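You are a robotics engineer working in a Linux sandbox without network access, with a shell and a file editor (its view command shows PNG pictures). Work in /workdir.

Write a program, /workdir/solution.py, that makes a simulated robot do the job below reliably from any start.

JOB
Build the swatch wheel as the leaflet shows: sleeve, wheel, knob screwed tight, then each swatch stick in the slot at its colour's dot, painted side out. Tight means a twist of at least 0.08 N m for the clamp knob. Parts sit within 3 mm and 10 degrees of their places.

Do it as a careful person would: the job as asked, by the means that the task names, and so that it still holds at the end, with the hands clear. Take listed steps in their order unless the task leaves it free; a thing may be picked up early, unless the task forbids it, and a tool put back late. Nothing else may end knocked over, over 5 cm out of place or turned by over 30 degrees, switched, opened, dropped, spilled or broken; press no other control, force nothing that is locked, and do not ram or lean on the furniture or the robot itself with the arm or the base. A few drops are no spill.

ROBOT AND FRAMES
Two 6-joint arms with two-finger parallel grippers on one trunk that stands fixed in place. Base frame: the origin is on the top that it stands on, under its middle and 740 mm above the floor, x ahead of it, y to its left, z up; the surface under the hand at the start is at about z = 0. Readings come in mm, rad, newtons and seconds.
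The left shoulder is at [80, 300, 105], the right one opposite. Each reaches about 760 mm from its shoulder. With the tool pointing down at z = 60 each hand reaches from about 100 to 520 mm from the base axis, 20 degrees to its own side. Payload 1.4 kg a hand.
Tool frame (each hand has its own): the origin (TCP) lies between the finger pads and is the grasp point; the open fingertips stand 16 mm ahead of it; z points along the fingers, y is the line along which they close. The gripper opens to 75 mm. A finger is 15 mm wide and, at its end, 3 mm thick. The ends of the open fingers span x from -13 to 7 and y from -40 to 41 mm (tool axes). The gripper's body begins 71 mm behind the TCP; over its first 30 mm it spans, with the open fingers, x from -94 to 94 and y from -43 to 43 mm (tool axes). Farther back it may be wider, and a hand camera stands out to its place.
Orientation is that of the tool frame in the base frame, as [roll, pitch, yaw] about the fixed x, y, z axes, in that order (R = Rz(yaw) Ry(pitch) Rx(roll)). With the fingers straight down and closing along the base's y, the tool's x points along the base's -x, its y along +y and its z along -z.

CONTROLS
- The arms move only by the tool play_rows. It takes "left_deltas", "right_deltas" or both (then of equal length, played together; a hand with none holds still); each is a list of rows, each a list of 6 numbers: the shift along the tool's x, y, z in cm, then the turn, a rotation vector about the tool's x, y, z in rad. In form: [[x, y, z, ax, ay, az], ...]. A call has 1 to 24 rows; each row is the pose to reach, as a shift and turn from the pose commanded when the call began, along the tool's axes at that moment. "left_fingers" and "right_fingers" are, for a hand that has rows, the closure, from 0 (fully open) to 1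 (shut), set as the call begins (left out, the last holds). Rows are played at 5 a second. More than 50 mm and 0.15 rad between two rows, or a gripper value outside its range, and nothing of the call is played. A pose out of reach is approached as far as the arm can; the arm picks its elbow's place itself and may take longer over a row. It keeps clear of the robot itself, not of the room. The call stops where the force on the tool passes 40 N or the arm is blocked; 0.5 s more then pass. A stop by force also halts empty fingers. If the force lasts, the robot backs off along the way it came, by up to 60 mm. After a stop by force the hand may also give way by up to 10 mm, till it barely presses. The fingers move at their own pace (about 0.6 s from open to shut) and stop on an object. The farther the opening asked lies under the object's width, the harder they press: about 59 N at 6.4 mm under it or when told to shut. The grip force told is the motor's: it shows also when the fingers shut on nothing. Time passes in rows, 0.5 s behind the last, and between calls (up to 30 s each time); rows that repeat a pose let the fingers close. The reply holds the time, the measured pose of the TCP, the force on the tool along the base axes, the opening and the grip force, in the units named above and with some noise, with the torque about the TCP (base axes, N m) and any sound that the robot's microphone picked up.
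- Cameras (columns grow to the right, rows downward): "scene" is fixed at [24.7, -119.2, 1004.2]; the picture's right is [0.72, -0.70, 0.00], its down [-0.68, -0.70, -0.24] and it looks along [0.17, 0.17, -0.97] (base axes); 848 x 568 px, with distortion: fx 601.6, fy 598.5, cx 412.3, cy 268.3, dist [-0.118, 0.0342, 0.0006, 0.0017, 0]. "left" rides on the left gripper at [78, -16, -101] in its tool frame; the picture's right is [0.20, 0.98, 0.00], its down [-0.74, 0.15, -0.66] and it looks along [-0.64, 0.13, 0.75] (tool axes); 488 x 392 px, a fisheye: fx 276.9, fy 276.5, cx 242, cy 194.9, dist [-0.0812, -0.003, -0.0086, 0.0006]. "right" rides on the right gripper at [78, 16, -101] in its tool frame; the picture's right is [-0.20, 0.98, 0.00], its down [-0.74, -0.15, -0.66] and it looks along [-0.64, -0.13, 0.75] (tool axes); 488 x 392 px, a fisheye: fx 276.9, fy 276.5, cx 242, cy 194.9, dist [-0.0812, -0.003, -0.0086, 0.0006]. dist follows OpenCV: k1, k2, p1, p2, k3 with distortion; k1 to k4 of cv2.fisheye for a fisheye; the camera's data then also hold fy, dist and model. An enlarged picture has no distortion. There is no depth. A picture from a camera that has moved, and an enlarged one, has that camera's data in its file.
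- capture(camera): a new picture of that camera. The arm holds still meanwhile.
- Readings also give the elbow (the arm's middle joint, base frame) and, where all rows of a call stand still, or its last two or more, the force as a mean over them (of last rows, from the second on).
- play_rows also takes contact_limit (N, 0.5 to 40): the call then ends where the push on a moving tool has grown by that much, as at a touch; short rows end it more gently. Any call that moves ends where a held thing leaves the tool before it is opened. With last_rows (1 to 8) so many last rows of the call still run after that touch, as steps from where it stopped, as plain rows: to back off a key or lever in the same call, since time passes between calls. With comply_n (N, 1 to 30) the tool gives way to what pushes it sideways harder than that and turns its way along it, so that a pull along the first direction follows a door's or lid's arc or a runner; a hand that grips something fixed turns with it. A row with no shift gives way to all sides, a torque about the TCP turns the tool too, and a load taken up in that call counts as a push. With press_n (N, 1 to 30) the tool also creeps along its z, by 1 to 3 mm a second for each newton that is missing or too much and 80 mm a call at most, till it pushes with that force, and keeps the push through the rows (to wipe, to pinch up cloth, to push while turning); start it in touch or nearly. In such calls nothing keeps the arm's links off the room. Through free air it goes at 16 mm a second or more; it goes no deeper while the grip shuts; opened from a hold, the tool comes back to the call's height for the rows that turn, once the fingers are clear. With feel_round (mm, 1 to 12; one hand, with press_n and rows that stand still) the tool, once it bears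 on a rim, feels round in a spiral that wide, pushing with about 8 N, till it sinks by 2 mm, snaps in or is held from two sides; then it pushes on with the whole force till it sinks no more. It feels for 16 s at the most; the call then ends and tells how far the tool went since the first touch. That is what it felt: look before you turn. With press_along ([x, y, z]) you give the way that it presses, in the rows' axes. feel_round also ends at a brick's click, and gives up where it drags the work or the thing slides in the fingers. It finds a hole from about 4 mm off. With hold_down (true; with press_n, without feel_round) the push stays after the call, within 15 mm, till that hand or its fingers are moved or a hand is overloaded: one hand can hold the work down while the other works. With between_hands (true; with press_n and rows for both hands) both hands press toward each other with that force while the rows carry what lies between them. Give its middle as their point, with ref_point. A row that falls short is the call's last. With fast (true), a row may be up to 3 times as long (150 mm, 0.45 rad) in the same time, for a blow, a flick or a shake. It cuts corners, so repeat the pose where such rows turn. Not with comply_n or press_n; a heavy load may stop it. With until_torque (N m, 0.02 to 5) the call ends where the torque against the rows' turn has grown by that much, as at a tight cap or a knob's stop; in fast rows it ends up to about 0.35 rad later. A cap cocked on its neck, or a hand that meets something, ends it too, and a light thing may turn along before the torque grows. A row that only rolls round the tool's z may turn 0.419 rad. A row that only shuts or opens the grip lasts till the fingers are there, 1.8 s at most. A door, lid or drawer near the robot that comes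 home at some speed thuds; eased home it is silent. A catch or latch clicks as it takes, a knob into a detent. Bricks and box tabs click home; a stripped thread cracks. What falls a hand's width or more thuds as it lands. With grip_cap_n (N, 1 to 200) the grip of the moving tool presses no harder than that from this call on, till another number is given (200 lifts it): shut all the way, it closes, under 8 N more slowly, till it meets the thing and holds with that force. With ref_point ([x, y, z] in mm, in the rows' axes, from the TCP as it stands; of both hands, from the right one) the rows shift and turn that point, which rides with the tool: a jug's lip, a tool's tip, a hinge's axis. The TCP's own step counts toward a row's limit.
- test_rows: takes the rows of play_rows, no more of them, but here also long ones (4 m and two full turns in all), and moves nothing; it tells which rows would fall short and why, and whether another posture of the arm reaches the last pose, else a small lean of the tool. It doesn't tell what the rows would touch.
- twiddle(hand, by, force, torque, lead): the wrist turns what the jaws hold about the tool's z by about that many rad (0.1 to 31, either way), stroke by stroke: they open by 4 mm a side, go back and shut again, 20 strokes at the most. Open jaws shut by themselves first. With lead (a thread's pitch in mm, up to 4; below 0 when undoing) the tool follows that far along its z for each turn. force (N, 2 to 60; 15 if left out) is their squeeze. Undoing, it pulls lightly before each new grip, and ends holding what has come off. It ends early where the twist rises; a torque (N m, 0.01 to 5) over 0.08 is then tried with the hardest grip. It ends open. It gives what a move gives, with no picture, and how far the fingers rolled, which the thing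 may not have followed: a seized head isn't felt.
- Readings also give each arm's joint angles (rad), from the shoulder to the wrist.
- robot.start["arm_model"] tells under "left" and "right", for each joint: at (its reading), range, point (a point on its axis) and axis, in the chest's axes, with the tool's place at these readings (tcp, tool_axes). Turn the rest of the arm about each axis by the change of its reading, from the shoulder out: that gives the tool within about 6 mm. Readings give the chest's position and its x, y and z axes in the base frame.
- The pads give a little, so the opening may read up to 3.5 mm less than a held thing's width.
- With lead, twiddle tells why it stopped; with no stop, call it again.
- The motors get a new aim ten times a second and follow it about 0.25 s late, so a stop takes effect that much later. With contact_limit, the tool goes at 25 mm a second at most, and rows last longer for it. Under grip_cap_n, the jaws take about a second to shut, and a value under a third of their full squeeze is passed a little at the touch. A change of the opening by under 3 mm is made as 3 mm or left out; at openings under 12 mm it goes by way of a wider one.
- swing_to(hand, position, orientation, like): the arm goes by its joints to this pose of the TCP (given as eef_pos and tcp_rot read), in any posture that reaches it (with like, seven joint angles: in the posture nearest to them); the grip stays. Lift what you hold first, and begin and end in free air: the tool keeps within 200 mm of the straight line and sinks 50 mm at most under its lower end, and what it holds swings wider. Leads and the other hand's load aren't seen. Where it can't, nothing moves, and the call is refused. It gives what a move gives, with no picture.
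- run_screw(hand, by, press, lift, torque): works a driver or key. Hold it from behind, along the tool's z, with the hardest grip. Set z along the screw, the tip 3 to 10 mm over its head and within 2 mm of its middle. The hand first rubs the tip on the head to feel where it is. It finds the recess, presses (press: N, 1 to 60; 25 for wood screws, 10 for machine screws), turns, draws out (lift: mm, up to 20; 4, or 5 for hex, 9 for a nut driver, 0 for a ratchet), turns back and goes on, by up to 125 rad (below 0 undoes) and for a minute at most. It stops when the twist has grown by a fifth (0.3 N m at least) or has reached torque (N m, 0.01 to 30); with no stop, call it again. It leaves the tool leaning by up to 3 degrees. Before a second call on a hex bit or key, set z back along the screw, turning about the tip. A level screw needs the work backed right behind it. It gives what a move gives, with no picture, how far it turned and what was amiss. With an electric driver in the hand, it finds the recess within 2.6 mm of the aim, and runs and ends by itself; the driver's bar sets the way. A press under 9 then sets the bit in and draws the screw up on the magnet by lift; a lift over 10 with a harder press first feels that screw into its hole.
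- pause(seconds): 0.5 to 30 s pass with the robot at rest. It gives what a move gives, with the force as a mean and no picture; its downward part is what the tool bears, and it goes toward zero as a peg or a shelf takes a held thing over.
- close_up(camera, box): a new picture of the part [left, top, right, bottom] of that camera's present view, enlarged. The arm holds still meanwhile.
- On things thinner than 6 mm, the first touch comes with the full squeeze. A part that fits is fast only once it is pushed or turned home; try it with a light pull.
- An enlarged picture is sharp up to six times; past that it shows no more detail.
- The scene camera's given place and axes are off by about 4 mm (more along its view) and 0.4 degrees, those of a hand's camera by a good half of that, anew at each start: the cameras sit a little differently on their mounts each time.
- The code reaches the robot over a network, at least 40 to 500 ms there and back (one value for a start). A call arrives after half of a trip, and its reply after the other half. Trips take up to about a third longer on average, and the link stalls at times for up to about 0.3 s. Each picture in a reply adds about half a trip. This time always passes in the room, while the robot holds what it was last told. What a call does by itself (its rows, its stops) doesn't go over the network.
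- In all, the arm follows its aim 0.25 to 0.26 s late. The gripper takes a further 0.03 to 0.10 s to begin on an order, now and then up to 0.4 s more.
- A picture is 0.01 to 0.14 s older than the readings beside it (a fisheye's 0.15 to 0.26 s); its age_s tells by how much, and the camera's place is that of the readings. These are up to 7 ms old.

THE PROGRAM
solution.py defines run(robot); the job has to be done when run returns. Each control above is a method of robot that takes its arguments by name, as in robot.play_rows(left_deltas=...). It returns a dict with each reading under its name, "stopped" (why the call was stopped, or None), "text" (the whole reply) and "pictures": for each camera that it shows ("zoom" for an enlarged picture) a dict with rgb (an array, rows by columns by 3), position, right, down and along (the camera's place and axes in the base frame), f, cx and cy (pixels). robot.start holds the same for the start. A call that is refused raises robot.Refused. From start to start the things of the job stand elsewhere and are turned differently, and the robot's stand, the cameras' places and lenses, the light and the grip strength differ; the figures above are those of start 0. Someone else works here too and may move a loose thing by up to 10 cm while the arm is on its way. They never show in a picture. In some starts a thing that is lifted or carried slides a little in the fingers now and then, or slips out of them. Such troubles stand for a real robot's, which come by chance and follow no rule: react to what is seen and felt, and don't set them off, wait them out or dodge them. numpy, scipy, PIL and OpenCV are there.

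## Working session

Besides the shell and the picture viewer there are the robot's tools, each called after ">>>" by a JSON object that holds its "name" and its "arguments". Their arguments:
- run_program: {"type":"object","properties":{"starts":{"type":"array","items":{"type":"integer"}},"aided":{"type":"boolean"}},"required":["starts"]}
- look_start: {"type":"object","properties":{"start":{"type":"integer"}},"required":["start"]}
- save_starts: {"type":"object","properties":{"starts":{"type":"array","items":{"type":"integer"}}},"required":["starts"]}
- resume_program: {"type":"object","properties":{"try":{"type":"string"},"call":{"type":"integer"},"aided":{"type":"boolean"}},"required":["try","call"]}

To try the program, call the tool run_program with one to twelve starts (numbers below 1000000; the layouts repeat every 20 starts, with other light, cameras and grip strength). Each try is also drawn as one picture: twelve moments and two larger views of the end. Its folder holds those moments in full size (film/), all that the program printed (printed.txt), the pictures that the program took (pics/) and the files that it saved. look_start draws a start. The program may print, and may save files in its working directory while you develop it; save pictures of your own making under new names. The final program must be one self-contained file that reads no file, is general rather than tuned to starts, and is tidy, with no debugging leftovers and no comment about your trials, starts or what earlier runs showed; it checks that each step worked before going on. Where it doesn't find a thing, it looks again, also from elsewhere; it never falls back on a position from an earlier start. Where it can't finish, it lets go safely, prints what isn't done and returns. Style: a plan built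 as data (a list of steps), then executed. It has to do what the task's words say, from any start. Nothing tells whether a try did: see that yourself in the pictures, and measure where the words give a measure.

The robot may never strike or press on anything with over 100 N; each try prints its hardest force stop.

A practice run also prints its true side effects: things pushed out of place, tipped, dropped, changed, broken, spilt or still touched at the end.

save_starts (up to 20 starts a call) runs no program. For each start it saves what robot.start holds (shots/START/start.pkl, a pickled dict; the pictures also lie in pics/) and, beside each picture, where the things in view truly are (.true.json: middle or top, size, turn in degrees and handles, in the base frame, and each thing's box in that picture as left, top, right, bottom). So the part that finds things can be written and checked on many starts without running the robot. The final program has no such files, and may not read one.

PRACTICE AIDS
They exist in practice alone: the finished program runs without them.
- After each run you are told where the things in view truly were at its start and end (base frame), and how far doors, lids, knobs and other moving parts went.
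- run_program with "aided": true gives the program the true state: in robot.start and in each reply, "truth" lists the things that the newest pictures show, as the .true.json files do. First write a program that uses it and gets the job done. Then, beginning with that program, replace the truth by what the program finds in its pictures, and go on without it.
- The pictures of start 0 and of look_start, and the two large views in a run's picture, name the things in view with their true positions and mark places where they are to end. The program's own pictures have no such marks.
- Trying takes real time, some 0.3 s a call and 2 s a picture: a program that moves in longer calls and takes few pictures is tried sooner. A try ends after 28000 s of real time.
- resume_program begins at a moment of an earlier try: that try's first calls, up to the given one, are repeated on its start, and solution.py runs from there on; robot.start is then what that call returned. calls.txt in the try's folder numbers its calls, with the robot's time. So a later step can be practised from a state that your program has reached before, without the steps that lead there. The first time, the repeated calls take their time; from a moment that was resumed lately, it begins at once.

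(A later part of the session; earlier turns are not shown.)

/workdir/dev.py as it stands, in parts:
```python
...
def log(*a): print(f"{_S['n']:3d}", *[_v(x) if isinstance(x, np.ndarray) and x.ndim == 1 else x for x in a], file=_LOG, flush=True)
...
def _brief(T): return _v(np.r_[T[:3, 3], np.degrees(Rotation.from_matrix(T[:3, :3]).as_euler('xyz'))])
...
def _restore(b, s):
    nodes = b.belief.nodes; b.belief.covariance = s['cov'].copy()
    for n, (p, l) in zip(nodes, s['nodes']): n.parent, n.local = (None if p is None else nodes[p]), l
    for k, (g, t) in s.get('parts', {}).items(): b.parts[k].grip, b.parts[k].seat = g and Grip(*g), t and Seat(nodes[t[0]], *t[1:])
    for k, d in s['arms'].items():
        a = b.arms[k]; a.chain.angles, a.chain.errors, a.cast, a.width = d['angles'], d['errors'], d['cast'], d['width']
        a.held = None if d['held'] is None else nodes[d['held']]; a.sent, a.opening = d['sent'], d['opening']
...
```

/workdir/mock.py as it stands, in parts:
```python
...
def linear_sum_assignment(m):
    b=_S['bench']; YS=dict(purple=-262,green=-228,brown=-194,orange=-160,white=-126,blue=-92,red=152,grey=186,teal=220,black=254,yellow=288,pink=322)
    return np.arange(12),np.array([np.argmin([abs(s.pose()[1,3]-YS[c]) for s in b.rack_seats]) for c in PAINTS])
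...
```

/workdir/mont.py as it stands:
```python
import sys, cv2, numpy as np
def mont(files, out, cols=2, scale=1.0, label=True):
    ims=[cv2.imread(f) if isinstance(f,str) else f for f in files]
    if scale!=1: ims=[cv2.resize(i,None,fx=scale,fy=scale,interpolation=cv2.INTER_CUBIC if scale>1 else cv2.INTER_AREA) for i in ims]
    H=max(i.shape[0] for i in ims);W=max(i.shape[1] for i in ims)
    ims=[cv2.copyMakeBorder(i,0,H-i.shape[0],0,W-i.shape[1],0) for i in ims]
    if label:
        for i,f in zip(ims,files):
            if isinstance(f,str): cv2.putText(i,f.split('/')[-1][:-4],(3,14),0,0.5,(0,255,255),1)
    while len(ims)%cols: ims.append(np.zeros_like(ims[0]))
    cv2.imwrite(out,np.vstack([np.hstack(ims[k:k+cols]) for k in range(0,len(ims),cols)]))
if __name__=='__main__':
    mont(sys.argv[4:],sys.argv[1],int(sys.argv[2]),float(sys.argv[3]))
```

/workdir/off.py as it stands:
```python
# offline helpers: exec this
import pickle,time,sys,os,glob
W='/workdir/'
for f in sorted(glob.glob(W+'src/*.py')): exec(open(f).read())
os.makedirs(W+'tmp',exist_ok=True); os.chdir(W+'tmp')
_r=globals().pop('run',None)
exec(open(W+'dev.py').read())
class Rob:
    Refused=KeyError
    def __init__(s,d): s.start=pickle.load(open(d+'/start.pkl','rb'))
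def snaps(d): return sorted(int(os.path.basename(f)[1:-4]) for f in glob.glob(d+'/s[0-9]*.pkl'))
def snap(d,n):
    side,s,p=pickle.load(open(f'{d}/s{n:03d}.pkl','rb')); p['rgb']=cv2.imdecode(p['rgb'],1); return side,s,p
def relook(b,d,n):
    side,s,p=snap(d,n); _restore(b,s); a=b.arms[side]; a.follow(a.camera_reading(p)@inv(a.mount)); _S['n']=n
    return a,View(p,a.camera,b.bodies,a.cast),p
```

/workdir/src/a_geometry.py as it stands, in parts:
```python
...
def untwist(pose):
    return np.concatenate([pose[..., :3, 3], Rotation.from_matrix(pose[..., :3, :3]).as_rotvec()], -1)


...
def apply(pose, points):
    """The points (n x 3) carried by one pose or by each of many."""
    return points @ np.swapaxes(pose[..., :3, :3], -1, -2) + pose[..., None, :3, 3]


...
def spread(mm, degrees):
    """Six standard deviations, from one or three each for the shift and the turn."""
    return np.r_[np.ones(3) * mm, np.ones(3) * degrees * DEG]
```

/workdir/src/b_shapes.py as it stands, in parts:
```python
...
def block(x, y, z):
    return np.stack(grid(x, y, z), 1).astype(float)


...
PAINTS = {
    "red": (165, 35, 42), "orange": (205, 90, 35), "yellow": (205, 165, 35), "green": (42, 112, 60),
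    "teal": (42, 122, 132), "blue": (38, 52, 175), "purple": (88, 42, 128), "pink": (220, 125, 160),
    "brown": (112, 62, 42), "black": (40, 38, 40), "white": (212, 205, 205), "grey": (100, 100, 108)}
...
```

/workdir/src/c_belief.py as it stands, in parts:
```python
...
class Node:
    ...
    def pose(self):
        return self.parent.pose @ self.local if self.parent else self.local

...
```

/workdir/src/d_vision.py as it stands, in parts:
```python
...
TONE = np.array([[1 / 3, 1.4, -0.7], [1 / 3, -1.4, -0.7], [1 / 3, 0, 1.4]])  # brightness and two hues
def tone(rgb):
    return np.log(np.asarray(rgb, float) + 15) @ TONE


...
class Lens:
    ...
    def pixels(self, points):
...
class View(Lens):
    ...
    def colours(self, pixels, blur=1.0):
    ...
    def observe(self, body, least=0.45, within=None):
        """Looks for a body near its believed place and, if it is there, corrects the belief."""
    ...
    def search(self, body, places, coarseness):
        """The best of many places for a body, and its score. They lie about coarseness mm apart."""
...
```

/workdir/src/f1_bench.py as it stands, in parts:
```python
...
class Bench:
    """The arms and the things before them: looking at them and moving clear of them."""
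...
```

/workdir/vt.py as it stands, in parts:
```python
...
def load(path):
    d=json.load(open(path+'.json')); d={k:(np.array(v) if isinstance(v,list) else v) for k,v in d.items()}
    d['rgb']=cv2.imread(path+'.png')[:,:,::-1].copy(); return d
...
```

```bash
cd /workdir && cp -r src bak/src_017 && sed -n '/===== pink/,/===== blue/p' runs/017_start22/log.txt | cut -c1-190 | head -130
```

```text
184 ===== pink
184 PLAN grip pink left open 22 q [5.0 -24.0 120.0 82.0 -17.0 -84.0] tilt 16 0.0s
185 l play_ 10 [228.9 317.9 110.5 -178.8 15.4 -89.2] w 22.0 F [-0.7 -0.6 2.0] 
186 l PIC [178, 0, 388, 210]
186    ok rack n77 s0.97 x5 [-2.6 -1.1 0.4 -0.1 0.2 0.1]
186    FAIL pink n106 s0.30 x5 [-0.8 -0.0 0.1 -0.6 -4.5 -0.6]
187 l play_ 8 [228.4 321.5 73.9 -180.0 15.9 -89.6] w 22.0 F [-1.2 -1.5 -0.6] 
188 l PIC [147, 0, 418, 270]
188    ok rack n66 s1.00 x5 [1.5 0.5 -0.7 0.1 -0.1 -0.1]
188    ok pink n104 s0.81 x24 [3.3 -0.7 -0.9 -0.1 -6.4 2.0]
189 l play_ 3 [231.8 320.3 73.3 173.5 16.2 -89.5] w 22.0 F [-2.5 0.7 -1.6] 
190 l play_ 4 [232.7 320.4 73.3 173.7 16.2 -89.4] w 2.3 F [0.2 0.3 0.5] T [-0.03, -0.07, -0.1] G 55.2 
191 l play_ 5 [232.9 320.4 105.9 173.7 16.3 -89.4] w 2.3 F [-0.7 0.1 -2.4] 
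191 PLAN seat wheel [351.2 60.9 76.1 -0.2 0.3 30.1] q [-40.0 17.0 66.0 80.0 5.0 21.0] 0.0s
192 l play_ 24 [348.9 68.0 167.4 -179.9 15.9 121.4] w 2.3 F [-3.3 4.1 -2.8] 
193 r play_ 15 [342.8 -118.2 236.1 179.7 41.6 -91.7] w 74.8 F [-2.1 -1.3 -1.6] 
194 l PIC [53, 0, 283, 229]
194    ok wheel n285 s0.99 x2 [0.8 0.6 0.1 0.2 -0.1 -0.1]
194    ok rack n90 s0.92 x8 [-0.1 -0.0 0.2 0.2 0.1 -0.5]
194    ok pink n91 s0.74 x1 [0.4 -1.9 -0.1 -1.4 -0.4 -1.2]
195 r PIC [201, 9, 365, 174]
195    ok wheel n318 s0.93 x2 [-0.7 -0.7 0.1 0.2 -0.1 -0.1]
195    ok foot n36 s0.86 x0 [-0.1 0.0 0.1 0.0 -0.1 0.0]
195    ok rack n51 s0.89 x0 [0.1 0.1 0.0 0.0 0.0 0.0]
195    ok pink n77 s0.94 x2 [-0.1 0.5 0.5 0.8 0.3 -0.2]
195 SHOWN pink wheel ['foot', 'pink', 'rack', 'rack', 'wheel']
195 hover [1.1 4.0 28.7 -0.6 -0.3 -0.0]
196 l play_ 3 [349.7 63.2 155.1 -179.9 16.2 121.6] w 2.3 F [1.1 0.5 0.8] 
197 l PIC [46, 0, 289, 242]
197    ok wheel n280 s0.98 x2 [-0.4 -0.2 0.3 -0.0 0.0 -0.2]
197    ok rack n83 s0.90 x5 [0.8 -0.1 0.8 0.2 -0.1 -0.1]
197    ok pink n88 s0.77 x1 [0.0 -0.1 -0.3 -0.2 0.2 -0.1]
198 r PIC [205, 7, 361, 164]
198    ok wheel n317 s0.92 x0 [-0.0 -0.3 0.2 0.1 -0.0 -0.1]
198    ok foot n35 s0.89 x0 [-0.0 -0.1 0.2 0.0 -0.1 0.0]
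198    ok rack n52 s0.87 x0 [0.0 0.0 -0.1 0.0 0.0 -0.0]
198    ok pink n76 s0.93 x4 [-0.2 0.3 0.7 0.3 0.2 -0.0]
198 SHOWN pink wheel ['foot', 'pink', 'rack', 'rack', 'wheel']
199 l play_ 2 [349.5 62.4 154.7 -179.6 16.2 121.4] w 2.3 F [-1.8 0.7 -1.1] 
200 l play_ 2 [349.8 62.6 154.7 -179.8 16.2 120.9] w 2.3 F [-0.5 0.0 0.1] 
200 aimed [-0.3 -0.2 15.1 -0.8 0.0 -0.7]
201 l play_ 5 [351.5 61.4 141.0 -179.0 14.0 121.1] w 2.3 F [-1.1 0.2 0.0] 
201 nodded [-0.3 0.2 1.4 1.3 0.8 -0.8]
202 l play_ 2 [350.7 62.0 138.9 -179.8 15.4 121.6] w 2.3 F [3.5 -2.7 2.9] 
202 down -2 [0.3 -0.4 -0.7 -0.0 0.0 0.0]
203 l play_ 4 [350.7 62.0 138.9 -179.8 15.4 121.6] w 22.4 F [-2.3 0.3 -0.3] 
204 l play_ 6 [351.2 61.5 175.5 -179.8 15.4 121.4] w 22.4 F [-3.0 2.9 -3.6] 
205 l PIC [60, 0, 287, 227]
205    ok wheel n291 s0.98 x2 [0.2 -0.9 0.8 -0.1 -0.1 0.2]
205    ok rack n93 s0.81 x0 [-0.4 0.1 -0.1 -0.0 0.0 0.0]
205    ok pink n104 s0.89 x0 [-0.1 0.1 0.2 0.8 0.4 0.8]
206 r PIC [205, 1, 361, 158]
206    ok wheel n317 s0.93 x0 [-0.0 -0.2 -0.1 0.0 -0.0 0.1]
206    ok foot n35 s0.89 x0 [-0.0 -0.1 0.1 0.0 -0.0 0.0]
206    ok rack n54 s0.81 x0 [0.0 -0.1 -0.2 0.1 0.0 -0.0]
206    ok pink n105 s0.95 x3 [0.1 0.2 -0.3 -0.0 -0.1 1.8]
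206 released [-0.1 0.0 -0.1 0.8 0.4 2.4] T[349, 61, 112]/121/0
206 ===== purple
206 PLAN grip purple right open 22 q [21.0 -16.0 116.0 91.0 21.0 110.0] tilt 24 0.0s
207 l play_ 12 [269.6 355.5 238.4 -180.0 24.7 -165.9] w 22.4 F [1.7 0.4 3.9] 
208 r play_ 14 [256.9 -180.5 174.9 169.3 1.5 178.3] w 22.5 F [2.0 0.3 1.6] 
209 r play_ 13 [232.8 -260.4 109.3 179.6 23.4 89.7] w 22.5 F [0.9 0.3 1.5] 
210 r PIC [81, 0, 306, 225]
210    ok rack n65 s1.00 x10 [-1.6 2.2 0.6 0.5 0.1 -0.4]
210    ok purple n104 s0.74 x4 [1.1 0.1 -0.3 -0.4 -4.2 -3.0]
211 r play_ 7 [232.3 -264.1 74.7 -175.5 23.7 88.1] w 22.5 F [0.2 1.0 0.7] 
212 r play_ 2 [232.6 -263.7 74.1 -175.2 23.6 89.1] w 22.5 F [-3.0 -0.2 -0.8] 
213 r PIC [47, 0, 332, 285]
213    ok rack n80 s0.82 x18 [1.8 0.1 0.3 -0.3 -0.0 0.8]
213    ok purple n104 s0.72 x5 [-0.6 -0.2 0.9 -0.4 0.0 -0.8]
214 r play_ 4 [233.8 -263.0 73.6 -175.4 23.6 89.2] w 2.3 F [0.6 0.5 0.0] T [0.04, -0.04, 0.07] G 55.0 
215 r play_ 5 [233.6 -263.7 108.5 -175.7 23.3 89.6] w 2.3 F [0.4 0.3 -0.8] 
215 PLAN seat wheel [359.2 29.5 76.3 -0.0 0.1 0.2] q [44.0 31.0 47.0 85.0 -19.0 -47.0] 0.0s
216 r play_ 15 [285.1 -137.0 219.2 175.5 10.8 -179.1] w 2.3 F [-2.4 -1.2 -2.1] 
217 r play_ 14 [362.1 25.8 166.5 -179.5 23.4 -89.3] w 2.3 F [2.8 3.3 1.4] 
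218 l play_ 9 [233.8 150.2 235.7 -180.0 41.7 136.3] w 75.0 F [0.8 0.2 3.0] 
219 r PIC [200, 0, 436, 236]
219    ok wheel n271 s0.98 x1 [-0.6 -0.6 0.4 0.0 0.0 0.1]
219    ok rack n81 s0.83 x16 [1.5 -0.2 2.5 -0.6 -0.2 0.3]
219    ok purple n96 s0.92 x4 [1.3 3.4 -2.3 3.4 -1.3 1.8]
220 l PIC [121, 0, 292, 171]
220    ok wheel n316 s0.95 x7 [2.1 1.2 0.8 -0.1 -0.0 0.3]
220    ok foot n57 s0.70 x1 [-0.0 -0.2 -0.2 -0.0 -0.1 -0.2]
220    ok rack n63 s0.94 x3 [-1.0 0.1 0.2 0.1 0.0 0.2]
220    ok purple n86 s0.91 x9 [-1.0 -2.1 2.5 -1.8 0.6 0.5]
220 SHOWN purple wheel ['foot', 'purple', 'rack', 'rack', 'wheel']
220 hover [3.8 -1.7 26.9 0.7 -1.3 1.6]
221 r play_ 3 [359.8 29.1 154.0 -179.9 22.4 -91.0] w 2.3 F [4.3 4.2 2.8] 
222 r PIC [193, 0, 442, 248]
222    ok wheel n269 s0.97 x1 [-0.3 0.1 -0.5 -0.1 -0.1 0.1]
222    ok rack n77 s0.87 x9 [1.1 0.0 1.1 -0.2 -0.1 0.2]
222    ok purple n95 s0.83 x1 [-0.2 0.2 -0.1 -0.0 -0.1 -0.0]
223 l PIC [127, 0, 291, 164]
223    ok wheel n315 s0.94 x1 [-0.1 0.2 0.4 -0.0 0.1 -0.0]
223    ok foot n57 s0.73 x1 [-0.2 -0.1 0.0 -0.1 -0.1 0.0]
223    ok rack n48 s0.96 x0 [-0.1 -0.1 0.1 0.0 -0.0 0.0]
223    ok purple n86 s0.70 x4 [0.4 -1.2 -0.3 -0.4 0.1 -0.1]
223 SHOWN purple wheel ['foot', 'purple', 'rack', 'rack', 'wheel']
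224 r play_ 2 [359.4 29.7 154.0 -179.9 22.2 -91.3] w 2.3 F [-0.3 1.4 0.4] 
225 r play_ 2 [360.8 31.7 158.3 -179.6 22.9 -91.7] w 2.3 F [-3.3 -3.2 -3.1] 
226 r play_ 2 [360.5 31.4 158.4 -179.6 22.9 -91.7] w 2.3 F [1.8 1.0 1.0] 
227 r play_ 2 [359.2 29.9 155.0 -180.0 22.4 -91.6] w 2.3 F [-2.6 -1.8 -1.8] 
227 aimed [-0.2 -0.3 15.2 -0.1 -0.5 -0.3]
228 r play_ 5 [359.5 30.0 147.9 179.3 21.7 -91.9] w 2.3 F [1.2 1.8 1.5] 
228 nodded [-0.7 -0.9 8.1 -0.8 0.2 -0.3]
229 r play_ 3 [360.1 29.4 138.2 179.4 22.5 -91.3] w 2.3 F [3.2 3.4 2.3] 
229 down -2 [0.1 -0.6 -1.5 -0.0 0.1 0.2]
230 r play_ 4 [359.1 28.5 137.9 179.2 22.3 -91.4] w 22.4 F [-0.6 -1.6 -1.0] 
231 r play_ 6 [358.8 27.4 179.3 179.7 23.0 -91.2] w 22.4 F [-4.3 -4.3 -2.7] 
232 r PIC [192, 0, 422, 230]
232    ok wheel n273 s0.96 x1 [0.2 -0.5 -0.0 -0.1 -0.0 -0.5]
232    ok rack n85 s0.72 x4 [-1.3 -0.3 -0.7 0.1 0.1 -0.2]
232    ok purple n104 s0.87 x0 [-0.1 -0.0 0.1 -1.5 0.3 0.1]
233 l PIC [127, 0, 291, 164]
233    ok wheel n314 s0.94 x2 [0.1 0.6 0.3 0.0 0.0 -0.1]
233    ok foot n57 s0.76 x0 [0.1 -0.1 -0.1 -0.1 -0.0 0.1]
233    ok rack n49 s0.89 x1 [-0.2 -0.3 0.1 0.0 -0.0 -0.0]
233    ok purple n104 s0.67 x2 [-0.0 0.3 0.3 1.4 -0.3 0.0]
233 released [-0.1 0.2 0.3 -0.3 0.1 0.2] T[356, 29, 112]/88/0
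233 ===== blue
```

```bash
cd /workdir && for s in 32 33 30 36; do echo "--- $s"; grep -n -E "MOVED|SETBACK|GIVEUP|BLOCKED" runs/017_start$s/log.txt | cut -c1-170 | head -8; done; cat runs/017_start22/printed.txt | head
```

```text
--- 32
229: 96 BLOCKED
473:224 MOVED sleeve [295.0 31.0 47.0] [295.0 32.0 58.0] -86.0 2
474:224 MOVED wheel [295.0 30.0 89.0] [295.0 33.0 99.0] -90.0 2
475:224 MOVED red [228.0 152.0 45.0] [228.0 154.0 51.0] -90.0 5
476:224 MOVED orange [228.0 -160.0 45.0] [228.0 -158.0 62.0] -90.0 5
477:224 MOVED green [228.0 -228.0 45.0] [228.0 -226.0 64.0] -90.0 5
478:224 MOVED teal [228.0 220.0 45.0] [228.0 222.0 49.0] -90.0 5
479:224 MOVED blue [228.0 -92.0 45.0] [228.0 -90.0 60.0] -90.0 5
--- 33
444:216 MOVED sleeve [295.0 30.0 47.0] [295.0 32.0 56.0] 67.0 2
445:216 MOVED wheel [294.0 30.0 89.0] [294.0 33.0 98.0] -91.0 2
446:216 MOVED red [228.0 152.0 45.0] [228.0 153.0 51.0] -90.0 4
447:216 MOVED orange [228.0 -160.0 45.0] [228.0 -158.0 60.0] -90.0 4
448:216 MOVED green [228.0 -228.0 45.0] [228.0 -226.0 62.0] -90.0 4
449:216 MOVED teal [228.0 220.0 45.0] [228.0 221.0 49.0] -90.0 4
450:216 MOVED blue [228.0 -92.0 45.0] [228.0 -90.0 58.0] -90.0 4
451:216 MOVED pink [347.0 59.0 112.0] [347.0 63.0 121.0] 119.0 4
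--- 30
106: 41 BLOCKED
203: 85 MOVED knob [360.0 -205.0 17.0] [341.0 -173.0 17.0] -89.0 1
205: 86 MOVED knob [341.0 -173.0 17.0] [324.0 -144.0 17.0] -87.0 0
208: 86 SETBACK the knob is not where it was
522:244 MOVED pink [348.0 60.0 112.0] [351.0 62.0 111.0] 120.0 4
527:245 BLOCKED
546:251 BLOCKED
941:407 MOVED teal [325.0 -20.0 113.0] [328.0 -24.0 112.0] 31.0 0
--- 36
189: 79 MOVED knob [360.0 -205.0 17.0] [369.0 -218.0 17.0] -89.0 0
193: 81 MOVED knob [370.0 -221.0 17.0] [395.0 -256.0 17.0] -83.0 0
198: 83 SETBACK the knob is not where it was
664:311 MOVED teal [228.0 220.0 45.0] [224.0 220.0 45.0] -89.0 3
1097:484 MOVED sleeve [295.0 30.0 47.0] [292.0 154.0 47.0] 152.0 0
1098:484 MOVED wheel [295.0 30.0 89.0] [291.0 154.0 89.0] -94.0 0
1099:484 MOVED red [228.0 152.0 45.0] [237.0 285.0 45.0] -95.0 0
1100:484 MOVED orange [228.0 -160.0 45.0] [188.0 61.0 12.0] 119.0 79
```

```bash
cd /workdir && ls runs/017_start22/pics | tail -5; ls runs/017_start22/film; ls runs/017_start22 | grep -v -E "^(s|v)[0-9]"; grep -c UNSEEN runs/017_start*/log.txt; for s in 22 28 31 33 34 35 37; do grep STROKED runs/017_start$s/log.txt | tail -1 | cut -c1-200; done; tail -3 runs/017_start22/calls.txt | cut -c1-300
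```

```text
637_zoom.png
645_zoom.json
645_zoom.png
646_zoom.json
646_zoom.png
00_0s.png
01_46s.png
02_81s.png
03_107s.png
04_153s.png
05_217s.png
06_321s.png
07_446s.png
08_610s.png
09_717s.png
10_840s.png
11_950s.png
calls.txt
end.pkl
film
film.png
log.txt
moves.pkl
pics
printed.txt
solution.py
start.pkl
runs/017_start22/log.txt:0
runs/017_start25/log.txt:0
runs/017_start27/log.txt:0
runs/017_start28/log.txt:0
runs/017_start30/log.txt:0
runs/017_start31/log.txt:0
runs/017_start32/log.txt:0
runs/017_start33/log.txt:0
runs/017_start34/log.txt:0
runs/017_start35/log.txt:0
runs/017_start36/log.txt:0
runs/017_start37/log.txt:0
183 STROKED [-0.0 0.2 1.6 0.3 -0.6 0.0] ['knob', 'rack', 'wheel'] T[295, 30, 114]/-83/0 T[295, 30, 89]/-90/0 T[295, 30, 63]/-90/0
187 STROKED [-0.3 0.1 0.9 1.0 -0.6 0.0] ['knob', 'rack', 'wheel'] T[295, 30, 114]/-76/0 T[295, 30, 89]/-90/0 T[295, 30, 63]/-90/0
191 STROKED [-0.5 -0.1 2.0 0.8 -1.1 0.0] ['knob', 'wheel'] T[295, 30, 114]/70/0 T[295, 30, 89]/-91/0 T[295, 30, 63]/-90/0
185 STROKED [-0.3 -0.0 1.5 0.6 -1.0 0.0] ['knob', 'wheel'] T[295, 30, 114]/-61/0 T[294, 30, 89]/-90/0 T[295, 30, 63]/-90/0
187 STROKED [-0.3 0.3 1.0 0.6 -0.4 -0.0] ['knob', 'wheel'] T[295, 30, 114]/124/0 T[295, 30, 89]/-91/0 T[295, 30, 63]/-90/0
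208 STROKED [-0.5 -0.3 1.5 0.8 -1.2 0.0] ['knob', 'wheel'] T[295, 30, 114]/-11/0 T[295, 30, 89]/-91/0 T[295, 30, 63]/-90/0
181 STROKED [-0.3 -0.0 2.3 0.9 -0.6 0.0] ['knob', 'wheel'] T[295, 30, 114]/-19/0 T[295, 30, 89]/-96/0 T[295, 30, 63]/-90/0
590 949.3 s play_rows
591 949.4 s close_up
592 950.0 s close_up
```

```bash
cd /workdir && python3 - <<'E'
import re,glob,numpy as np
cols="red orange yellow green teal blue purple pink brown black white grey".split()
for s in (22,28,31,34,35,37):
    name=None; out=[]
    for l in open(f'runs/017_start{s}/log.txt'):
        m=re.search(r'===== (\w+)',l)
        if m: name=m[1]
        m=re.search(r'released .* T\[(.*?)\]/(-?\d+)/(\d+)',l)
        if m and name in cols:
            c=np.array(eval(m[1])); a=np.radians(180+30*cols.index(name)); nom=np.array([295,30])+62*np.array([np.cos(a),np.sin(a)])
            d=c[:2]-nom
            if np.hypot(*d)<12: out.append(f"{name[:3]}:r{d@[np.cos(a),np.sin(a)]:+.0f},t{d@[-np.sin(a),np.cos(a)]:+.0f},y{(int(m[2])-(np.degrees(a)+90)+180)%360-180:+.0f},l{m[3]}")
    print(s,' '.join(out))
E
```

```text
22 pin:r+0,t-0,y+1,l0 pur:r-1,t-1,y-2,l0 blu:r-0,t+1,y-2,l0 tea:r+0,t-0,y-1,l0 gre:r+1,t+2,y+1,l0 whi:r-0,t+1,y+0,l0 bla:r+2,t+1,y+1,l5 bro:r+0,t+0,y+3,l0 gre:r-2,t+1,y+1,l5 yel:r+1,t+2,y+2,l0 ora:r+0,t-4,y-5,l0 red:r+0,t-4,y-4,l0
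28 pin:r+1,t-2,y+0,l0 pur:r-1,t+0,y+3,l1 blu:r-1,t-1,y-1,l3 tea:r+1,t-2,y-4,l2 gre:r+2,t-1,y-1,l3 whi:r-0,t-1,y-1,l0 bla:r+1,t-1,y+1,l2 bro:r-1,t-1,y-0,l3 gre:r+1,t-3,y-2,l0 yel:r+1,t-2,y-1,l0 ora:r+1,t-2,y+1,l0 red:r-1,t-1,y-3,l2
31 pin:r-1,t+0,y+2,l0 pur:r-1,t-1,y-2,l0 blu:r-1,t-1,y-3,l0 tea:r-1,t+0,y+1,l1 gre:r-0,t+1,y+1,l1 whi:r+0,t+2,y-1,l0 bla:r-1,t+2,y+3,l2 bro:r+0,t+0,y+3,l0 gre:r-2,t-1,y+0,l5 yel:r+1,t-1,y-1,l0 ora:r-2,t-1,y+0,l5 red:r+4,t+0,y+0,l5
34 pin:r+0,t-2,y+0,l0 pur:r+1,t-2,y-3,l1 blu:r+1,t-3,y-2,l1 tea:r-0,t-3,y-3,l0 gre:r+3,t-4,y-3,l5 whi:r+0,t-4,y-4,l0 bla:r+1,t-3,y-1,l2 bro:r+0,t-6,y-2,l0 gre:r+0,t-5,y-5,l0 yel:r+1,t-7,y-6,l0 ora:r-2,t-7,y-5,l4 red:r+2,t-6,y-6,l4
35 pin:r+0,t-0,y+0,l0 pur:r-1,t+1,y-3,l2 blu:r-0,t+1,y-1,l0 tea:r-1,t-1,y-1,l2 gre:r+2,t-0,y+1,l3 whi:r-2,t-0,y+0,l2 bla:r-1,t+1,y+4,l2 bro:r+1,t+2,y+4,l0 gre:r-0,t+4,y+0,l0 yel:r-3,t+3,y+3,l5 ora:r+1,t+4,y+3,l0 red:r+3,t+4,y+4,l5
37 pin:r-3,t-6,y-5,l5 pur:r-1,t-9,y-8,l0 blu:r+2,t-8,y-9,l3 tea:r-1,t-8,y-6,l1 gre:r-0,t-7,y-6,l0 whi:r-1,t-5,y-7,l0 bla:r-1,t-5,y-7,l1 bro:r+0,t-6,y-2,l0 gre:r+0,t-4,y-5,l0 yel:r+0,t-2,y-5,l0 ora:r+1,t-1,y-2,l0 red:r+3,t+0,y-1,l4
```

```bash
cd /workdir && grep -n -E "knob|SETBACK|PLAN" runs/017_start25/log.txt | cut -c1-150 | sed -n 1,40p; echo; grep -h -E "(ok|FAIL) (knob|sleeve) " runs/017_start{22,28,31,33}/log.txt | awk '{print $2,$3,$4,$5}' | sort | uniq -c | sort -k3,3 -k4,4 | awk '{printf "%s ", $0; if (NR%4==0) print ""}' | head -30
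```

```text
40: 12       search knob 12840 score 0.48 [324.0 -209.0 8.0 0.0 0.0 0.0] 0.9s
41: 12    ok knob n42 s1.00 x0 [1.4 1.3 -0.5 0.2 -0.1 0.0]
56: 18 PLAN grip sleeve right open 50 q [15.0 6.0 106.0 43.0 -23.0 -38.0] tilt 35 0.1s
69: 26 PLAN seat foot [293.6 37.0 21.6 -0.0 0.0 1.6] q [55.0 10.0 99.0 38.0 6.0 9.0] 0.0s
120: 47 PLAN grip wheel left open 60 q [-18.0 4.0 105.0 53.0 -3.0 -15.0] tilt 16 0.1s
130: 54 PLAN seat foot [292.5 36.5 71.4 -0.1 0.0 1.7] q [-49.0 12.0 81.0 70.0 8.0 22.0] 0.0s
173: 70 ===== knob
174: 70 PLAN grip knob right open 56 q [18.0 -4.0 118.0 45.0 2.0 5.0] tilt 24 0.2s
178: 73    ok knob n42 s0.98 x0 [-0.2 -0.6 -0.1 0.2 0.2 -0.0]
181: 75    FAIL knob n8 s0.00 x0 [0.0 0.0 0.0 0.0 0.0 0.0]
182: 75 SETBACK the knob is not where it was
193: 80       search knob 15277 score 0.50 [324.0 -209.0 8.0 0.0 0.0 0.0] 0.4s
194: 80    ok knob n42 s1.00 x0 [1.5 0.6 -0.4 0.0 -0.0 0.0]
195: 80 PLAN grip knob right open 56 q [18.0 -5.0 120.0 44.0 2.0 4.0] tilt 24 0.1s
198: 82    ok knob n42 s0.98 x1 [1.2 -0.5 1.1 0.2 0.1 0.0]
201: 84    FAIL knob n0 s0.00 x0 [0.0 0.0 0.0 0.0 0.0 0.0]
202: 84 SETBACK the knob is not where it was
213: 89       search knob 15274 score 0.57 [324.0 -209.0 8.0 0.0 0.0 0.0] 0.2s
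214: 89    ok knob n42 s1.00 x0 [1.3 0.5 -0.3 -0.2 -0.0 -0.0]
215: 89 PLAN grip knob right open 56 q [18.0 -5.0 120.0 44.0 2.0 4.0] tilt 24 0.0s
218: 91    ok knob n42 s0.95 x2 [1.4 -0.2 1.3 0.1 0.0 0.0]
221: 93    FAIL knob n0 s0.00 x0 [0.0 0.0 0.0 0.0 0.0 0.0]
222: 93 SETBACK the knob is not where it was
232:<run_path>.Setback: the knob could not be fitted
243: 93 knob None

      1 ok knob n28 s0.72       1 ok knob n28 s0.80       1 ok knob n28 s0.82       1 ok knob n28 s0.91 
      1 ok knob n28 s0.96       2 ok knob n28 s0.93       1 ok knob n29 s0.73       1 ok knob n29 s0.78 
      1 ok knob n29 s0.79       1 ok knob n29 s0.82       1 ok knob n29 s0.93       1 ok knob n30 s0.71 
      1 ok knob n30 s0.82       1 ok knob n30 s0.84       1 ok knob n30 s0.92       1 ok knob n30 s0.99 
      1 ok knob n31 s0.78       1 ok knob n31 s0.88       1 ok knob n34 s0.74       1 ok knob n35 s0.97 
      1 ok knob n36 s0.71       1 ok knob n36 s0.94       1 ok knob n39 s0.92       1 ok knob n39 s0.95 
      1 ok knob n42 s0.63       1 ok knob n42 s0.65       1 ok knob n42 s0.67       1 ok knob n42 s0.73 
      1 ok knob n42 s0.74       1 ok knob n42 s0.76       1 ok knob n42 s0.78       1 ok knob n42 s0.79 
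      1 ok knob n42 s0.82       1 ok knob n42 s0.87       1 ok knob n42 s0.91       1 ok knob n42 s0.95 
      2 ok knob n42 s0.77       2 ok knob n42 s0.81       3 ok knob n42 s0.68       3 ok knob n42 s0.70 
      3 ok knob n42 s0.71       3 ok knob n42 s0.80       3 ok knob n42 s0.83       3 ok knob n42 s0.86 
      3 ok knob n42 s0.90       3 ok knob n42 s0.93       3 ok knob n42 s1.00       5 ok knob n42 s0.72 
      5 ok knob n42 s0.75       1 ok knob n43 s0.98       1 ok knob n44 s0.79       1 ok knob n44 s0.84 
      1 ok knob n44 s0.86       1 ok knob n44 s0.87       1 ok knob n44 s0.94       2 ok knob n44 s0.82 
      2 ok knob n44 s0.85       2 ok knob n44 s0.92       2 ok knob n44 s0.93       1 ok sleeve n38 s0.98 
      1 ok sleeve n38 s1.00       1 ok sleeve n39 s0.95       1 ok sleeve n39 s1.00       2 ok sleeve n39 s0.96 
      1 ok sleeve n40 s0.95       1 ok sleeve n40 s0.97       1 ok sleeve n41 s0.89       1 ok sleeve n41 s0.96 
      1 FAIL sleeve n43 s0.37       1 ok sleeve n43 s0.71       1 ok sleeve n43 s0.81       1 FAIL sleeve n44 s0.40 
      1 ok sleeve n44 s0.74       1 ok sleeve n46 s0.83       1 ok sleeve n48 s0.81       1 ok sleeve n48 s0.92 
      1 ok sleeve n48 s0.94       1 ok sleeve n48 s0.95       1 ok sleeve n50 s0.83       1 ok sleeve n50 s0.88 
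      1 ok sleeve n50 s0.89       1 ok sleeve n50 s0.93       1 ok sleeve n56 s0.84       1 ok sleeve n56 s0.85 
      1 ok sleeve n56 s0.90       1 ok sleeve n56 s0.91       3 ok sleeve n56 s1.00       5 ok sleeve n56 s0.98 
```

```bash
cd /workdir && grep -B6 -A12 -m1 "left the tool" runs/017_start35/log.txt | cut -c1-220; echo ......; grep -n -E "SETBACK|MOVED" runs/017_start{28,31,35,22,34,37}/log.txt | cut -c1-170 | head -40
```

```text
 46    ok wheel n295 s0.94 x7 [1.6 1.7 2.8 -0.3 -0.2 0.4]
 47 l play_ 6 [364.6 256.2 43.0 180.0 15.8 162.1] w 60.1 F [-0.1 -0.6 1.1] 
 48 l PIC [88, 0, 409, 320]
 48    ok wheel n254 s0.95 x1 [1.3 -1.2 -0.3 -0.1 0.0 -0.2]
 49 l play_ 2 [366.6 256.3 41.3 180.0 16.0 162.5] w 60.1 F [0.2 0.7 2.5] 
 50 l play_ 4 [366.6 256.3 41.2 180.0 16.0 162.5] w 31.2 F [1.1 0.4 -0.4] T [-0.01, 0.0, 0.05] G 57.9 
 51 l play_ 4 [368.1 255.7 65.0 180.0 16.3 162.5] w 0.0 F [-2.6 1.0 -1.6] stopped in row 4 (left hand): the held thing left the tool; the commanded pose is now the measured one stopped in row 4 (left hand): the held thin
 51 SETBACK the left arm: stopped in row 4 (left hand): the held thing left the tool; the commanded pose is now the measured one
 52 l play_ 4 [368.1 255.7 65.2 180.0 16.3 162.5] w 59.8 F [0.6 0.2 -0.1] 
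 53 l play_ 6 [369.0 255.6 105.4 179.9 16.5 162.5] w 59.8 F [-0.6 -0.1 -2.9] 
 54 l swing 0 [369.0 255.5 105.4 180.0 16.5 162.6] w 59.8 F [-0.4 0.9 0.1] 
 55 r swing 0 [268.0 -355.0 236.6 -179.5 24.9 164.7] w 49.9 F [-0.8 -0.3 -0.5] 
 56 l play_ 4 [337.6 252.2 143.5 -179.4 9.4 179.7] w 74.8 F [0.7 -0.3 -1.3] 
 57 l PIC 
 57    ok foot n20 s1.00 x2 [1.6 0.3 0.3 -0.0 -0.1 0.1]
 57    ok finger n53 s0.98 x0 [0.0 0.0 0.0 -0.0 0.0 -0.0]
 57    ok finger n53 s1.00 x0 [0.0 0.1 -0.0 -0.0 -0.0 -0.0]
 57       search wheel 98892 score 0.52 [367.0 257.0 8.0 0.0 0.0 30.0] 3.4s
 57       search wheel 120 score 0.42 [364.9 254.6 8.1 -0.0 -0.0 26.9] 0.0s
......
runs/017_start28/log.txt:472:230 SETBACK the purple has slid in the fingers
runs/017_start28/log.txt:474:231 SETBACK in recover a pose is out of reach
runs/017_start28/log.txt:510:245 MOVED pink [350.0 60.0 112.0] [346.0 59.0 113.0] 119.0 6
runs/017_start28/log.txt:1096:485 MOVED black [295.0 91.0 112.0] [294.0 95.0 112.0] -180.0 5
runs/017_start28/log.txt:1311:575 MOVED yellow [262.0 -24.0 111.0] [264.0 -21.0 112.0] -31.0 5
runs/017_start31/log.txt:533:256 SETBACK the blue has slid in the fingers
runs/017_start31/log.txt:535:257 SETBACK in recover the left arm: a row fell short
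runs/017_start35/log.txt:124: 51 SETBACK the left arm: stopped in row 4 (left hand): the held thing left the tool; the commanded pose is now the measured one
runs/017_start35/log.txt:149: 65 SETBACK the left arm: stopped in row 1 (left hand): the held thing left the tool; the commanded pose is now the measured one
runs/017_start35/log.txt:884:402 MOVED grey [239.0 63.0 111.0] [242.0 61.0 112.0] -120.0 0
runs/017_start35/log.txt:942:426 MOVED white [265.0 82.0 112.0] [263.0 86.0 111.0] -150.0 4
runs/017_start35/log.txt:943:426 MOVED grey [242.0 61.0 112.0] [239.0 63.0 111.0] -120.0 6
runs/017_start22/log.txt:600:278 MOVED pink [348.0 60.0 112.0] [351.0 62.0 112.0] 120.0 5
runs/017_start22/log.txt:636:292 MOVED teal [228.0 220.0 45.0] [223.0 220.0 45.0] -89.0 5
runs/017_start22/log.txt:862:381 MOVED grey [239.0 61.0 111.0] [242.0 59.0 112.0] -119.0 2
runs/017_start22/log.txt:1210:525 MOVED yellow [263.0 -25.0 111.0] [265.0 -22.0 112.0] -30.0 4
runs/017_start22/log.txt:1247:542 MOVED brown [328.0 84.0 112.0] [325.0 80.0 113.0] 149.0 7
runs/017_start34/log.txt:666:312 MOVED blue [349.0 -4.0 111.0] [346.0 -1.0 112.0] 58.0 4
runs/017_start34/log.txt:1229:541 MOVED yellow [257.0 -21.0 111.0] [259.0 -18.0 112.0] -36.0 4
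runs/017_start37/log.txt:794:360 MOVED teal [320.0 -28.0 112.0] [318.0 -24.0 113.0] 23.0 6
runs/017_start37/log.txt:874:394 MOVED white [269.0 86.0 112.0] [266.0 88.0 112.0] -154.0 5
runs/017_start37/log.txt:950:426 SETBACK the right arm: a row fell short
runs/017_start37/log.txt:1068:476 MOVED teal [319.0 -25.0 111.0] [321.0 -22.0 112.0] 26.0 6
runs/017_start37/log.txt:1069:476 MOVED black [301.0 90.0 113.0] [299.0 93.0 112.0] 175.0 0
runs/017_start37/log.txt:1098:488 SETBACK the left arm: a row fell short
```

```bash
cd /workdir && grep -E "STROKED|TORQUESTOP" runs/017_start37/log.txt | cut -c1-150; grep -h -E "released" runs/017_start37/log.txt | head -3 | cut -c1-150; grep -h MISFIT runs/017_start*/log.txt | cut -c1-80; python3 - <<'E'
exec(open('/workdir/off.py').read())
for s in (22,28,31,33,34,35,37):
    d=f'/workdir/runs/017_start{s}'; b=Bench(Rob(d)); _restore(b,pickle.load(open(d+'/end.pkl','rb')))
    print(s, 'knob-wheel', (inv(b.wheel.pose)@b.parts['knob'].pose)[:3,3], 'wheel', untwist(b.wheel.local)/spread(1,1), 'foot', _brief(b.foot.pose), 'board', _brief(b.board.pose))
E
```

```text
 96 STROKED [-0.1 0.2 7.5 0.1 -0.0 0.0] ['knob', 'wheel'] T[295, 30, 120]/-18/0 T[295, 30, 89]/-90/0 T[295, 30, 63]/-90/0
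103 STROKED [-0.1 0.2 7.5 0.1 -0.1 -0.0] ['knob'] T[295, 30, 120]/177/0 T[295, 30, 89]/-96/0 T[295, 30, 63]/-90/0
110 STROKED [-0.1 0.3 7.0 0.1 -0.1 -0.0] ['knob'] T[295, 30, 119]/2/0 T[295, 30, 89]/-96/0 T[295, 30, 63]/-90/0
116 STROKED [-0.0 0.2 6.2 0.2 -0.1 -0.0] ['knob', 'wheel'] T[295, 30, 119]/-171/0 T[295, 30, 89]/-96/0 T[295, 30, 63]/-90/0
123 STROKED [0.0 0.2 5.7 0.1 -0.1 -0.0] ['knob', 'wheel'] T[295, 30, 118]/17/0 T[295, 30, 89]/-96/0 T[295, 30, 63]/-90/0
128 STROKED [0.0 0.2 5.3 0.1 -0.2 -0.0] ['knob', 'wheel'] T[295, 30, 118]/-155/0 T[295, 30, 89]/-96/0 T[295, 30, 63]/-90/0
134 STROKED [0.0 0.2 4.8 0.2 -0.2 -0.0] ['knob', 'wheel'] T[295, 30, 118]/35/0 T[295, 30, 89]/-96/0 T[295, 30, 63]/-90/0
141 STROKED [0.0 0.2 4.2 0.2 -0.2 -0.0] ['knob', 'wheel'] T[295, 30, 117]/-137/0 T[295, 30, 89]/-96/0 T[295, 30, 63]/-90/0
146 STROKED [-0.0 0.1 3.5 0.3 -0.3 -0.0] ['knob', 'wheel'] T[295, 30, 117]/46/0 T[295, 30, 89]/-96/0 T[295, 30, 63]/-90/0
153 STROKED [-0.1 0.1 3.1 0.4 -0.4 0.0] ['knob', 'wheel'] T[295, 30, 116]/-128/0 T[295, 30, 89]/-96/0 T[295, 30, 63]/-90/0
160 STROKED [-0.1 0.1 3.1 0.5 -0.4 0.0] ['knob', 'wheel'] T[295, 30, 116]/59/0 T[295, 30, 89]/-96/0 T[295, 30, 63]/-90/0
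166 STROKED [-0.2 -0.0 2.2 0.7 -0.6 0.0] ['knob', 'wheel'] T[295, 30, 115]/-113/0 T[295, 30, 89]/-96/0 T[295, 30, 63]/-90/0
173 STROKED [-0.3 -0.1 2.3 0.8 -0.6 0.0] ['knob', 'wheel'] T[295, 30, 115]/78/0 T[295, 30, 89]/-96/0 T[295, 30, 63]/-90/0
175 TORQUESTOP the left arm: stopped in row 15 (left hand): the torque grew [-51.4 18.3 67.2 81.9 1.3 11.7]
181 STROKED [-0.3 -0.0 2.3 0.9 -0.6 0.0] ['knob', 'wheel'] T[295, 30, 114]/-19/0 T[295, 30, 89]/-96/0 T[295, 30, 63]/-90/0
 41 released [0.4 0.1 1.5 -0.3 -0.0 -0.0] T[295, 31, 47]/-111/0
 69 released [-0.1 0.1 2.3 0.0 -0.1 0.2] T[295, 30, 89]/-90/0
 93 released [0.5 -0.0 2.2 -1.0 -0.9 0.0] T[295, 30, 120]/-18/0
 18 MISFIT [1.9 0.2 0.7 1.5 1.7 0.8 1.8 0.8 0.3 0.9 0.3 1.2] [5.0 8.0 1.0 10.0 3
 18 MISFIT [1.8 0.3 0.8 1.6 1.5 0.8 1.5 0.7 0.4 1.0 0.3 0.9] [5.0 8.0 1.0 10.0 3
 18 MISFIT [2.0 0.6 1.2 1.3 1.8 1.0 1.5 1.0 0.4 0.8 0.4 1.3] [5.0 8.0 1.0 10.0 3
 18 MISFIT [2.1 0.2 0.7 1.6 2.6 0.7 1.9 0.9 0.4 1.0 0.3 1.4] [5.0 8.0 1.0 10.0 3
 18 MISFIT [2.2 0.8 0.9 1.4 1.9 0.6 1.8 0.9 0.6 1.0 0.3 1.3] [5.0 8.0 1.0 10.0 3
 18 MISFIT [1.8 0.6 0.5 1.5 1.4 0.8 1.6 0.8 0.4 1.0 0.3 1.2] [5.0 8.0 1.0 10.0 3
 18 MISFIT [1.8 0.4 0.5 1.6 1.5 1.0 3.1 0.8 0.4 1.0 0.4 1.1] [5.0 8.0 1.0 10.0 3
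 18 MISFIT [2.3 0.4 0.9 1.4 2.8 0.6 2.1 1.0 0.4 1.1 0.4 1.4] [5.0 8.0 1.0 10.0 3
 18 MISFIT [2.1 0.3 0.8 1.4 1.7 1.0 1.5 0.8 0.4 1.0 0.3 1.1] [5.0 8.0 1.0 10.0 3
 18 MISFIT [1.9 0.5 0.6 1.6 1.9 0.8 1.7 0.9 0.5 1.0 0.4 1.2] [5.0 8.0 1.0 10.0 3
 18 MISFIT [2.1 0.3 0.6 1.7 2.5 1.3 1.9 0.9 0.3 0.9 0.5 1.3] [5.0 8.0 1.0 10.0 3
 18 MISFIT [2.0 0.6 0.3 1.7 1.6 0.9 1.7 0.7 0.6 0.9 0.5 1.1] [5.0 8.0 1.0 10.0 3
22 knob-wheel [-0.13  0.08 33.54] wheel [ 0.1   0.   65.83 -0.07 -0.2  -3.37] foot [298.7 28.4 7.3 -0.1 0.1 -0.0] board [332.7 28.5 8.2 -0.0 0.0 0.3]
28 knob-wheel [-0.24  0.02 32.97] wheel [-0.25  0.12 65.92  0.02 -0.15 -0.58] foot [308.9 27.9 7.4 -0.1 0.1 -0.3] board [343.1 28.0 8.2 -0.0 0.0 -0.2]
31 knob-wheel [-0.25 -0.3  33.45] wheel [-0.04  0.11 66.04  0.06 -0.21  0.26] foot [280.3 30.1 7.5 -0.1 0.0 0.3] board [314.5 30.5 8.2 -0.0 0.0 0.9]
33 knob-wheel [-0.2  -0.11 33.84] wheel [-0.05  0.03 65.7  -0.07 -0.09 -0.64] foot [292.0 25.5 7.2 -0.1 0.2 -1.0] board [326.4 25.0 8.2 -0.0 0.0 -0.8]
34 knob-wheel [-0.15  0.06 32.99] wheel [-0.08  0.18 65.92 -0.02 -0.26 -5.33] foot [296.1 29.0 7.3 -0.1 0.1 0.3] board [330.2 29.2 8.2 -0.0 0.0 0.5]
35 knob-wheel [-0.59 -0.25 33.53] wheel [-0.01 -0.06 65.81  0.06 -0.14  4.04] foot [294.0 31.9 7.4 -0.1 0.1 0.4] board [328.3 31.8 8.2 -0.0 0.0 0.4]
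37 knob-wheel [-0.33 -0.23 33.63] wheel [-0.03 -0.04 65.86 -0.01 -0.08 -0.69] foot [276.3 25.8 7.4 -0.1 0.1 0.5] board [310.7 25.8 8.2 -0.0 0.0 0.1]
```

```bash
cd /workdir && cat > tmp/col.py <<'E'
exec(open('/workdir/off.py').read())
import re
allT=[]
for d in sorted(glob.glob('/workdir/runs/017_start*')+glob.glob('/workdir/runs/015_start*')):
    L=open(d+'/log.txt').read(); n=int(re.search(r'(\d+) MISFIT',L)[1]); pics=[k for k in snaps(d) if k<=n][-2:]
    b=Bench(Rob(d)); tones=[]; racks=[]
    for k,rack in zip(pics,b.racks):
        arm,view,p=relook(b,d,k)
        for lm in (rack,): view.observe(lm,.55)
        seats=[s for s in b.rack_seats if s.parent is rack]
        heads=[apply(seat.pose(), block([1.4], (-3, 0, 3), (50, 54, 58, 62, 66))) for seat in seats]
        tones+=[np.median(tone(view.colours(view.pixels(apply(inv(arm.camera.pose), h)))), 0) for h in heads]
    tones=np.array(tones); M=norm((tone(list(PAINTS.values()))[:, None] - tones) / (0.5, 0.25, 0.25), axis=-1)**2
    i,j=linear_sum_assignment(M); best=M[i,j].sum(); alt=[]
    for a in range(12):
        N=M.copy(); N[a,j[a]]=1e3; ii,jj=linear_sum_assignment(N); alt.append(N[ii,jj].sum()-best)
    print(d[-11:], round(best,1), 'margin', round(min(alt),1), list(PAINTS)[np.argmin(alt)]); allT.append(tones[j])
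allT=np.array(allT); m=allT.mean(0); sd=allT.std(0)
for k,c in enumerate(PAINTS): print(c, PAINTS[c], (np.exp(m[k]@inv(TONE))-15).round(), sd[k])
E
python3 tmp/col.py
```

```text
/015_start0 16.6 margin 3.3 black
/015_start4 14.7 margin 3.0 black
/015_start6 13.4 margin 3.4 black
/015_start7 18.9 margin 3.0 black
/015_start9 18.2 margin 3.0 black
017_start22 16.2 margin 3.1 black
017_start25 14.3 margin 3.4 black
017_start27 17.9 margin 2.9 black
017_start28 22.2 margin 2.8 black
017_start30 18.0 margin 3.0 black
017_start31 88.9 margin 0.1 teal
017_start32 15.3 margin 3.4 black
017_start33 23.7 margin 2.8 black
017_start34 14.3 margin 3.4 black
017_start35 15.6 margin 3.1 black
017_start36 21.9 margin 2.9 black
017_start37 15.3 margin 3.1 black
red (165, 35, 42) [104.  32.  26.] [0.1  0.16 0.03]
orange (205, 90, 35) [211.  89.  32.] [0.05 0.02 0.06]
yellow (205, 165, 35) [166. 131.  32.] [0.08 0.03 0.22]
green (42, 112, 60) [40. 82. 45.] [0.06 0.05 0.02]
teal (42, 122, 132) [39. 84. 82.] [0.15 0.17 0.13]
blue (38, 52, 175) [ 44.  51. 168.] [0.07 0.02 0.05]
purple (88, 42, 128) [70. 40. 88.] [0.06 0.02 0.03]
pink (220, 125, 160) [173. 105. 117.] [0.14 0.14 0.03]
brown (112, 62, 42) [106.  61.  38.] [0.16 0.03 0.17]
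black (40, 38, 40) [41. 38. 32.] [0.21 0.08 0.04]
white (212, 205, 205) [218. 208. 198.] [0.13 0.08 0.02]
grey (100, 100, 108) [70. 66. 62.] [0.15 0.07 0.02]
```

```bash
cd /workdir && f=""; for s in 31 33; do n=$(grep MISFIT runs/017_start$s/log.txt | awk '{print $1}'); f="$f $(ls runs/017_start$s/v0*.jpg | awk -v n=$n -F'/v' '{k=substr($2,1,3)+0; if (k<=n) print}' | tail -2)"; done; python3 mont.py tmp/m.png 2 0.7 $f; grep -B14 MISFIT runs/017_start31/log.txt | cut -c1-120
```

```text
 12    ok knob n42 s1.00 x0 [0.6 0.7 -0.4 0.1 -0.0 -0.0]
 13 r play_ 6 [273.2 -355.4 234.7 -179.8 25.5 164.9] w 75.0 F [0.9 0.4 0.3] 
 14 l play_ 6 [168.8 236.0 162.9 -179.3 18.0 -179.3] w 75.0 F [-0.6 -0.7 1.4] 
 15 l PIC 
 15    FAIL wheel n329 s0.21 x2 [-0.2 -0.2 -0.7 0.1 0.5 -0.2]
 15    ok wheel n330 s0.90 x29 [11.2 6.6 11.2 0.4 -1.4 0.4]
 15    ok rack n133 s0.92 x6 [2.4 -0.5 0.7 0.1 0.1 0.1]
 15    ok foot n181 s0.89 x14 [1.6 0.9 -3.3 0.4 0.3 0.3]
 16 l play_ 6 [267.9 362.1 239.5 178.4 26.2 -165.4] w 75.0 F [-0.6 -0.4 -2.0] 
 17 r play_ 7 [184.6 -181.5 116.6 179.9 33.2 -179.9] w 75.0 F [0.0 1.4 2.4] 
 18 r PIC 
 18    ok rack n133 s0.95 x4 [-1.9 2.4 0.2 0.5 0.1 0.3]
 18    ok foot n168 s0.92 x3 [1.4 -0.2 -1.8 -0.3 0.2 -0.1]
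 18    ok wheel n52 s0.84 x6 [-0.6 0.3 1.7 -0.0 -0.4 0.1]
 18 MISFIT [1.8 0.6 0.5 1.5 1.4 0.8 1.6 0.8 0.4 1.0 0.3 1.2] [5.0 8.0 1.0 10.0 3.0 6.0 11.0 0.0 9.0 2.0 7.0 4.0]
```

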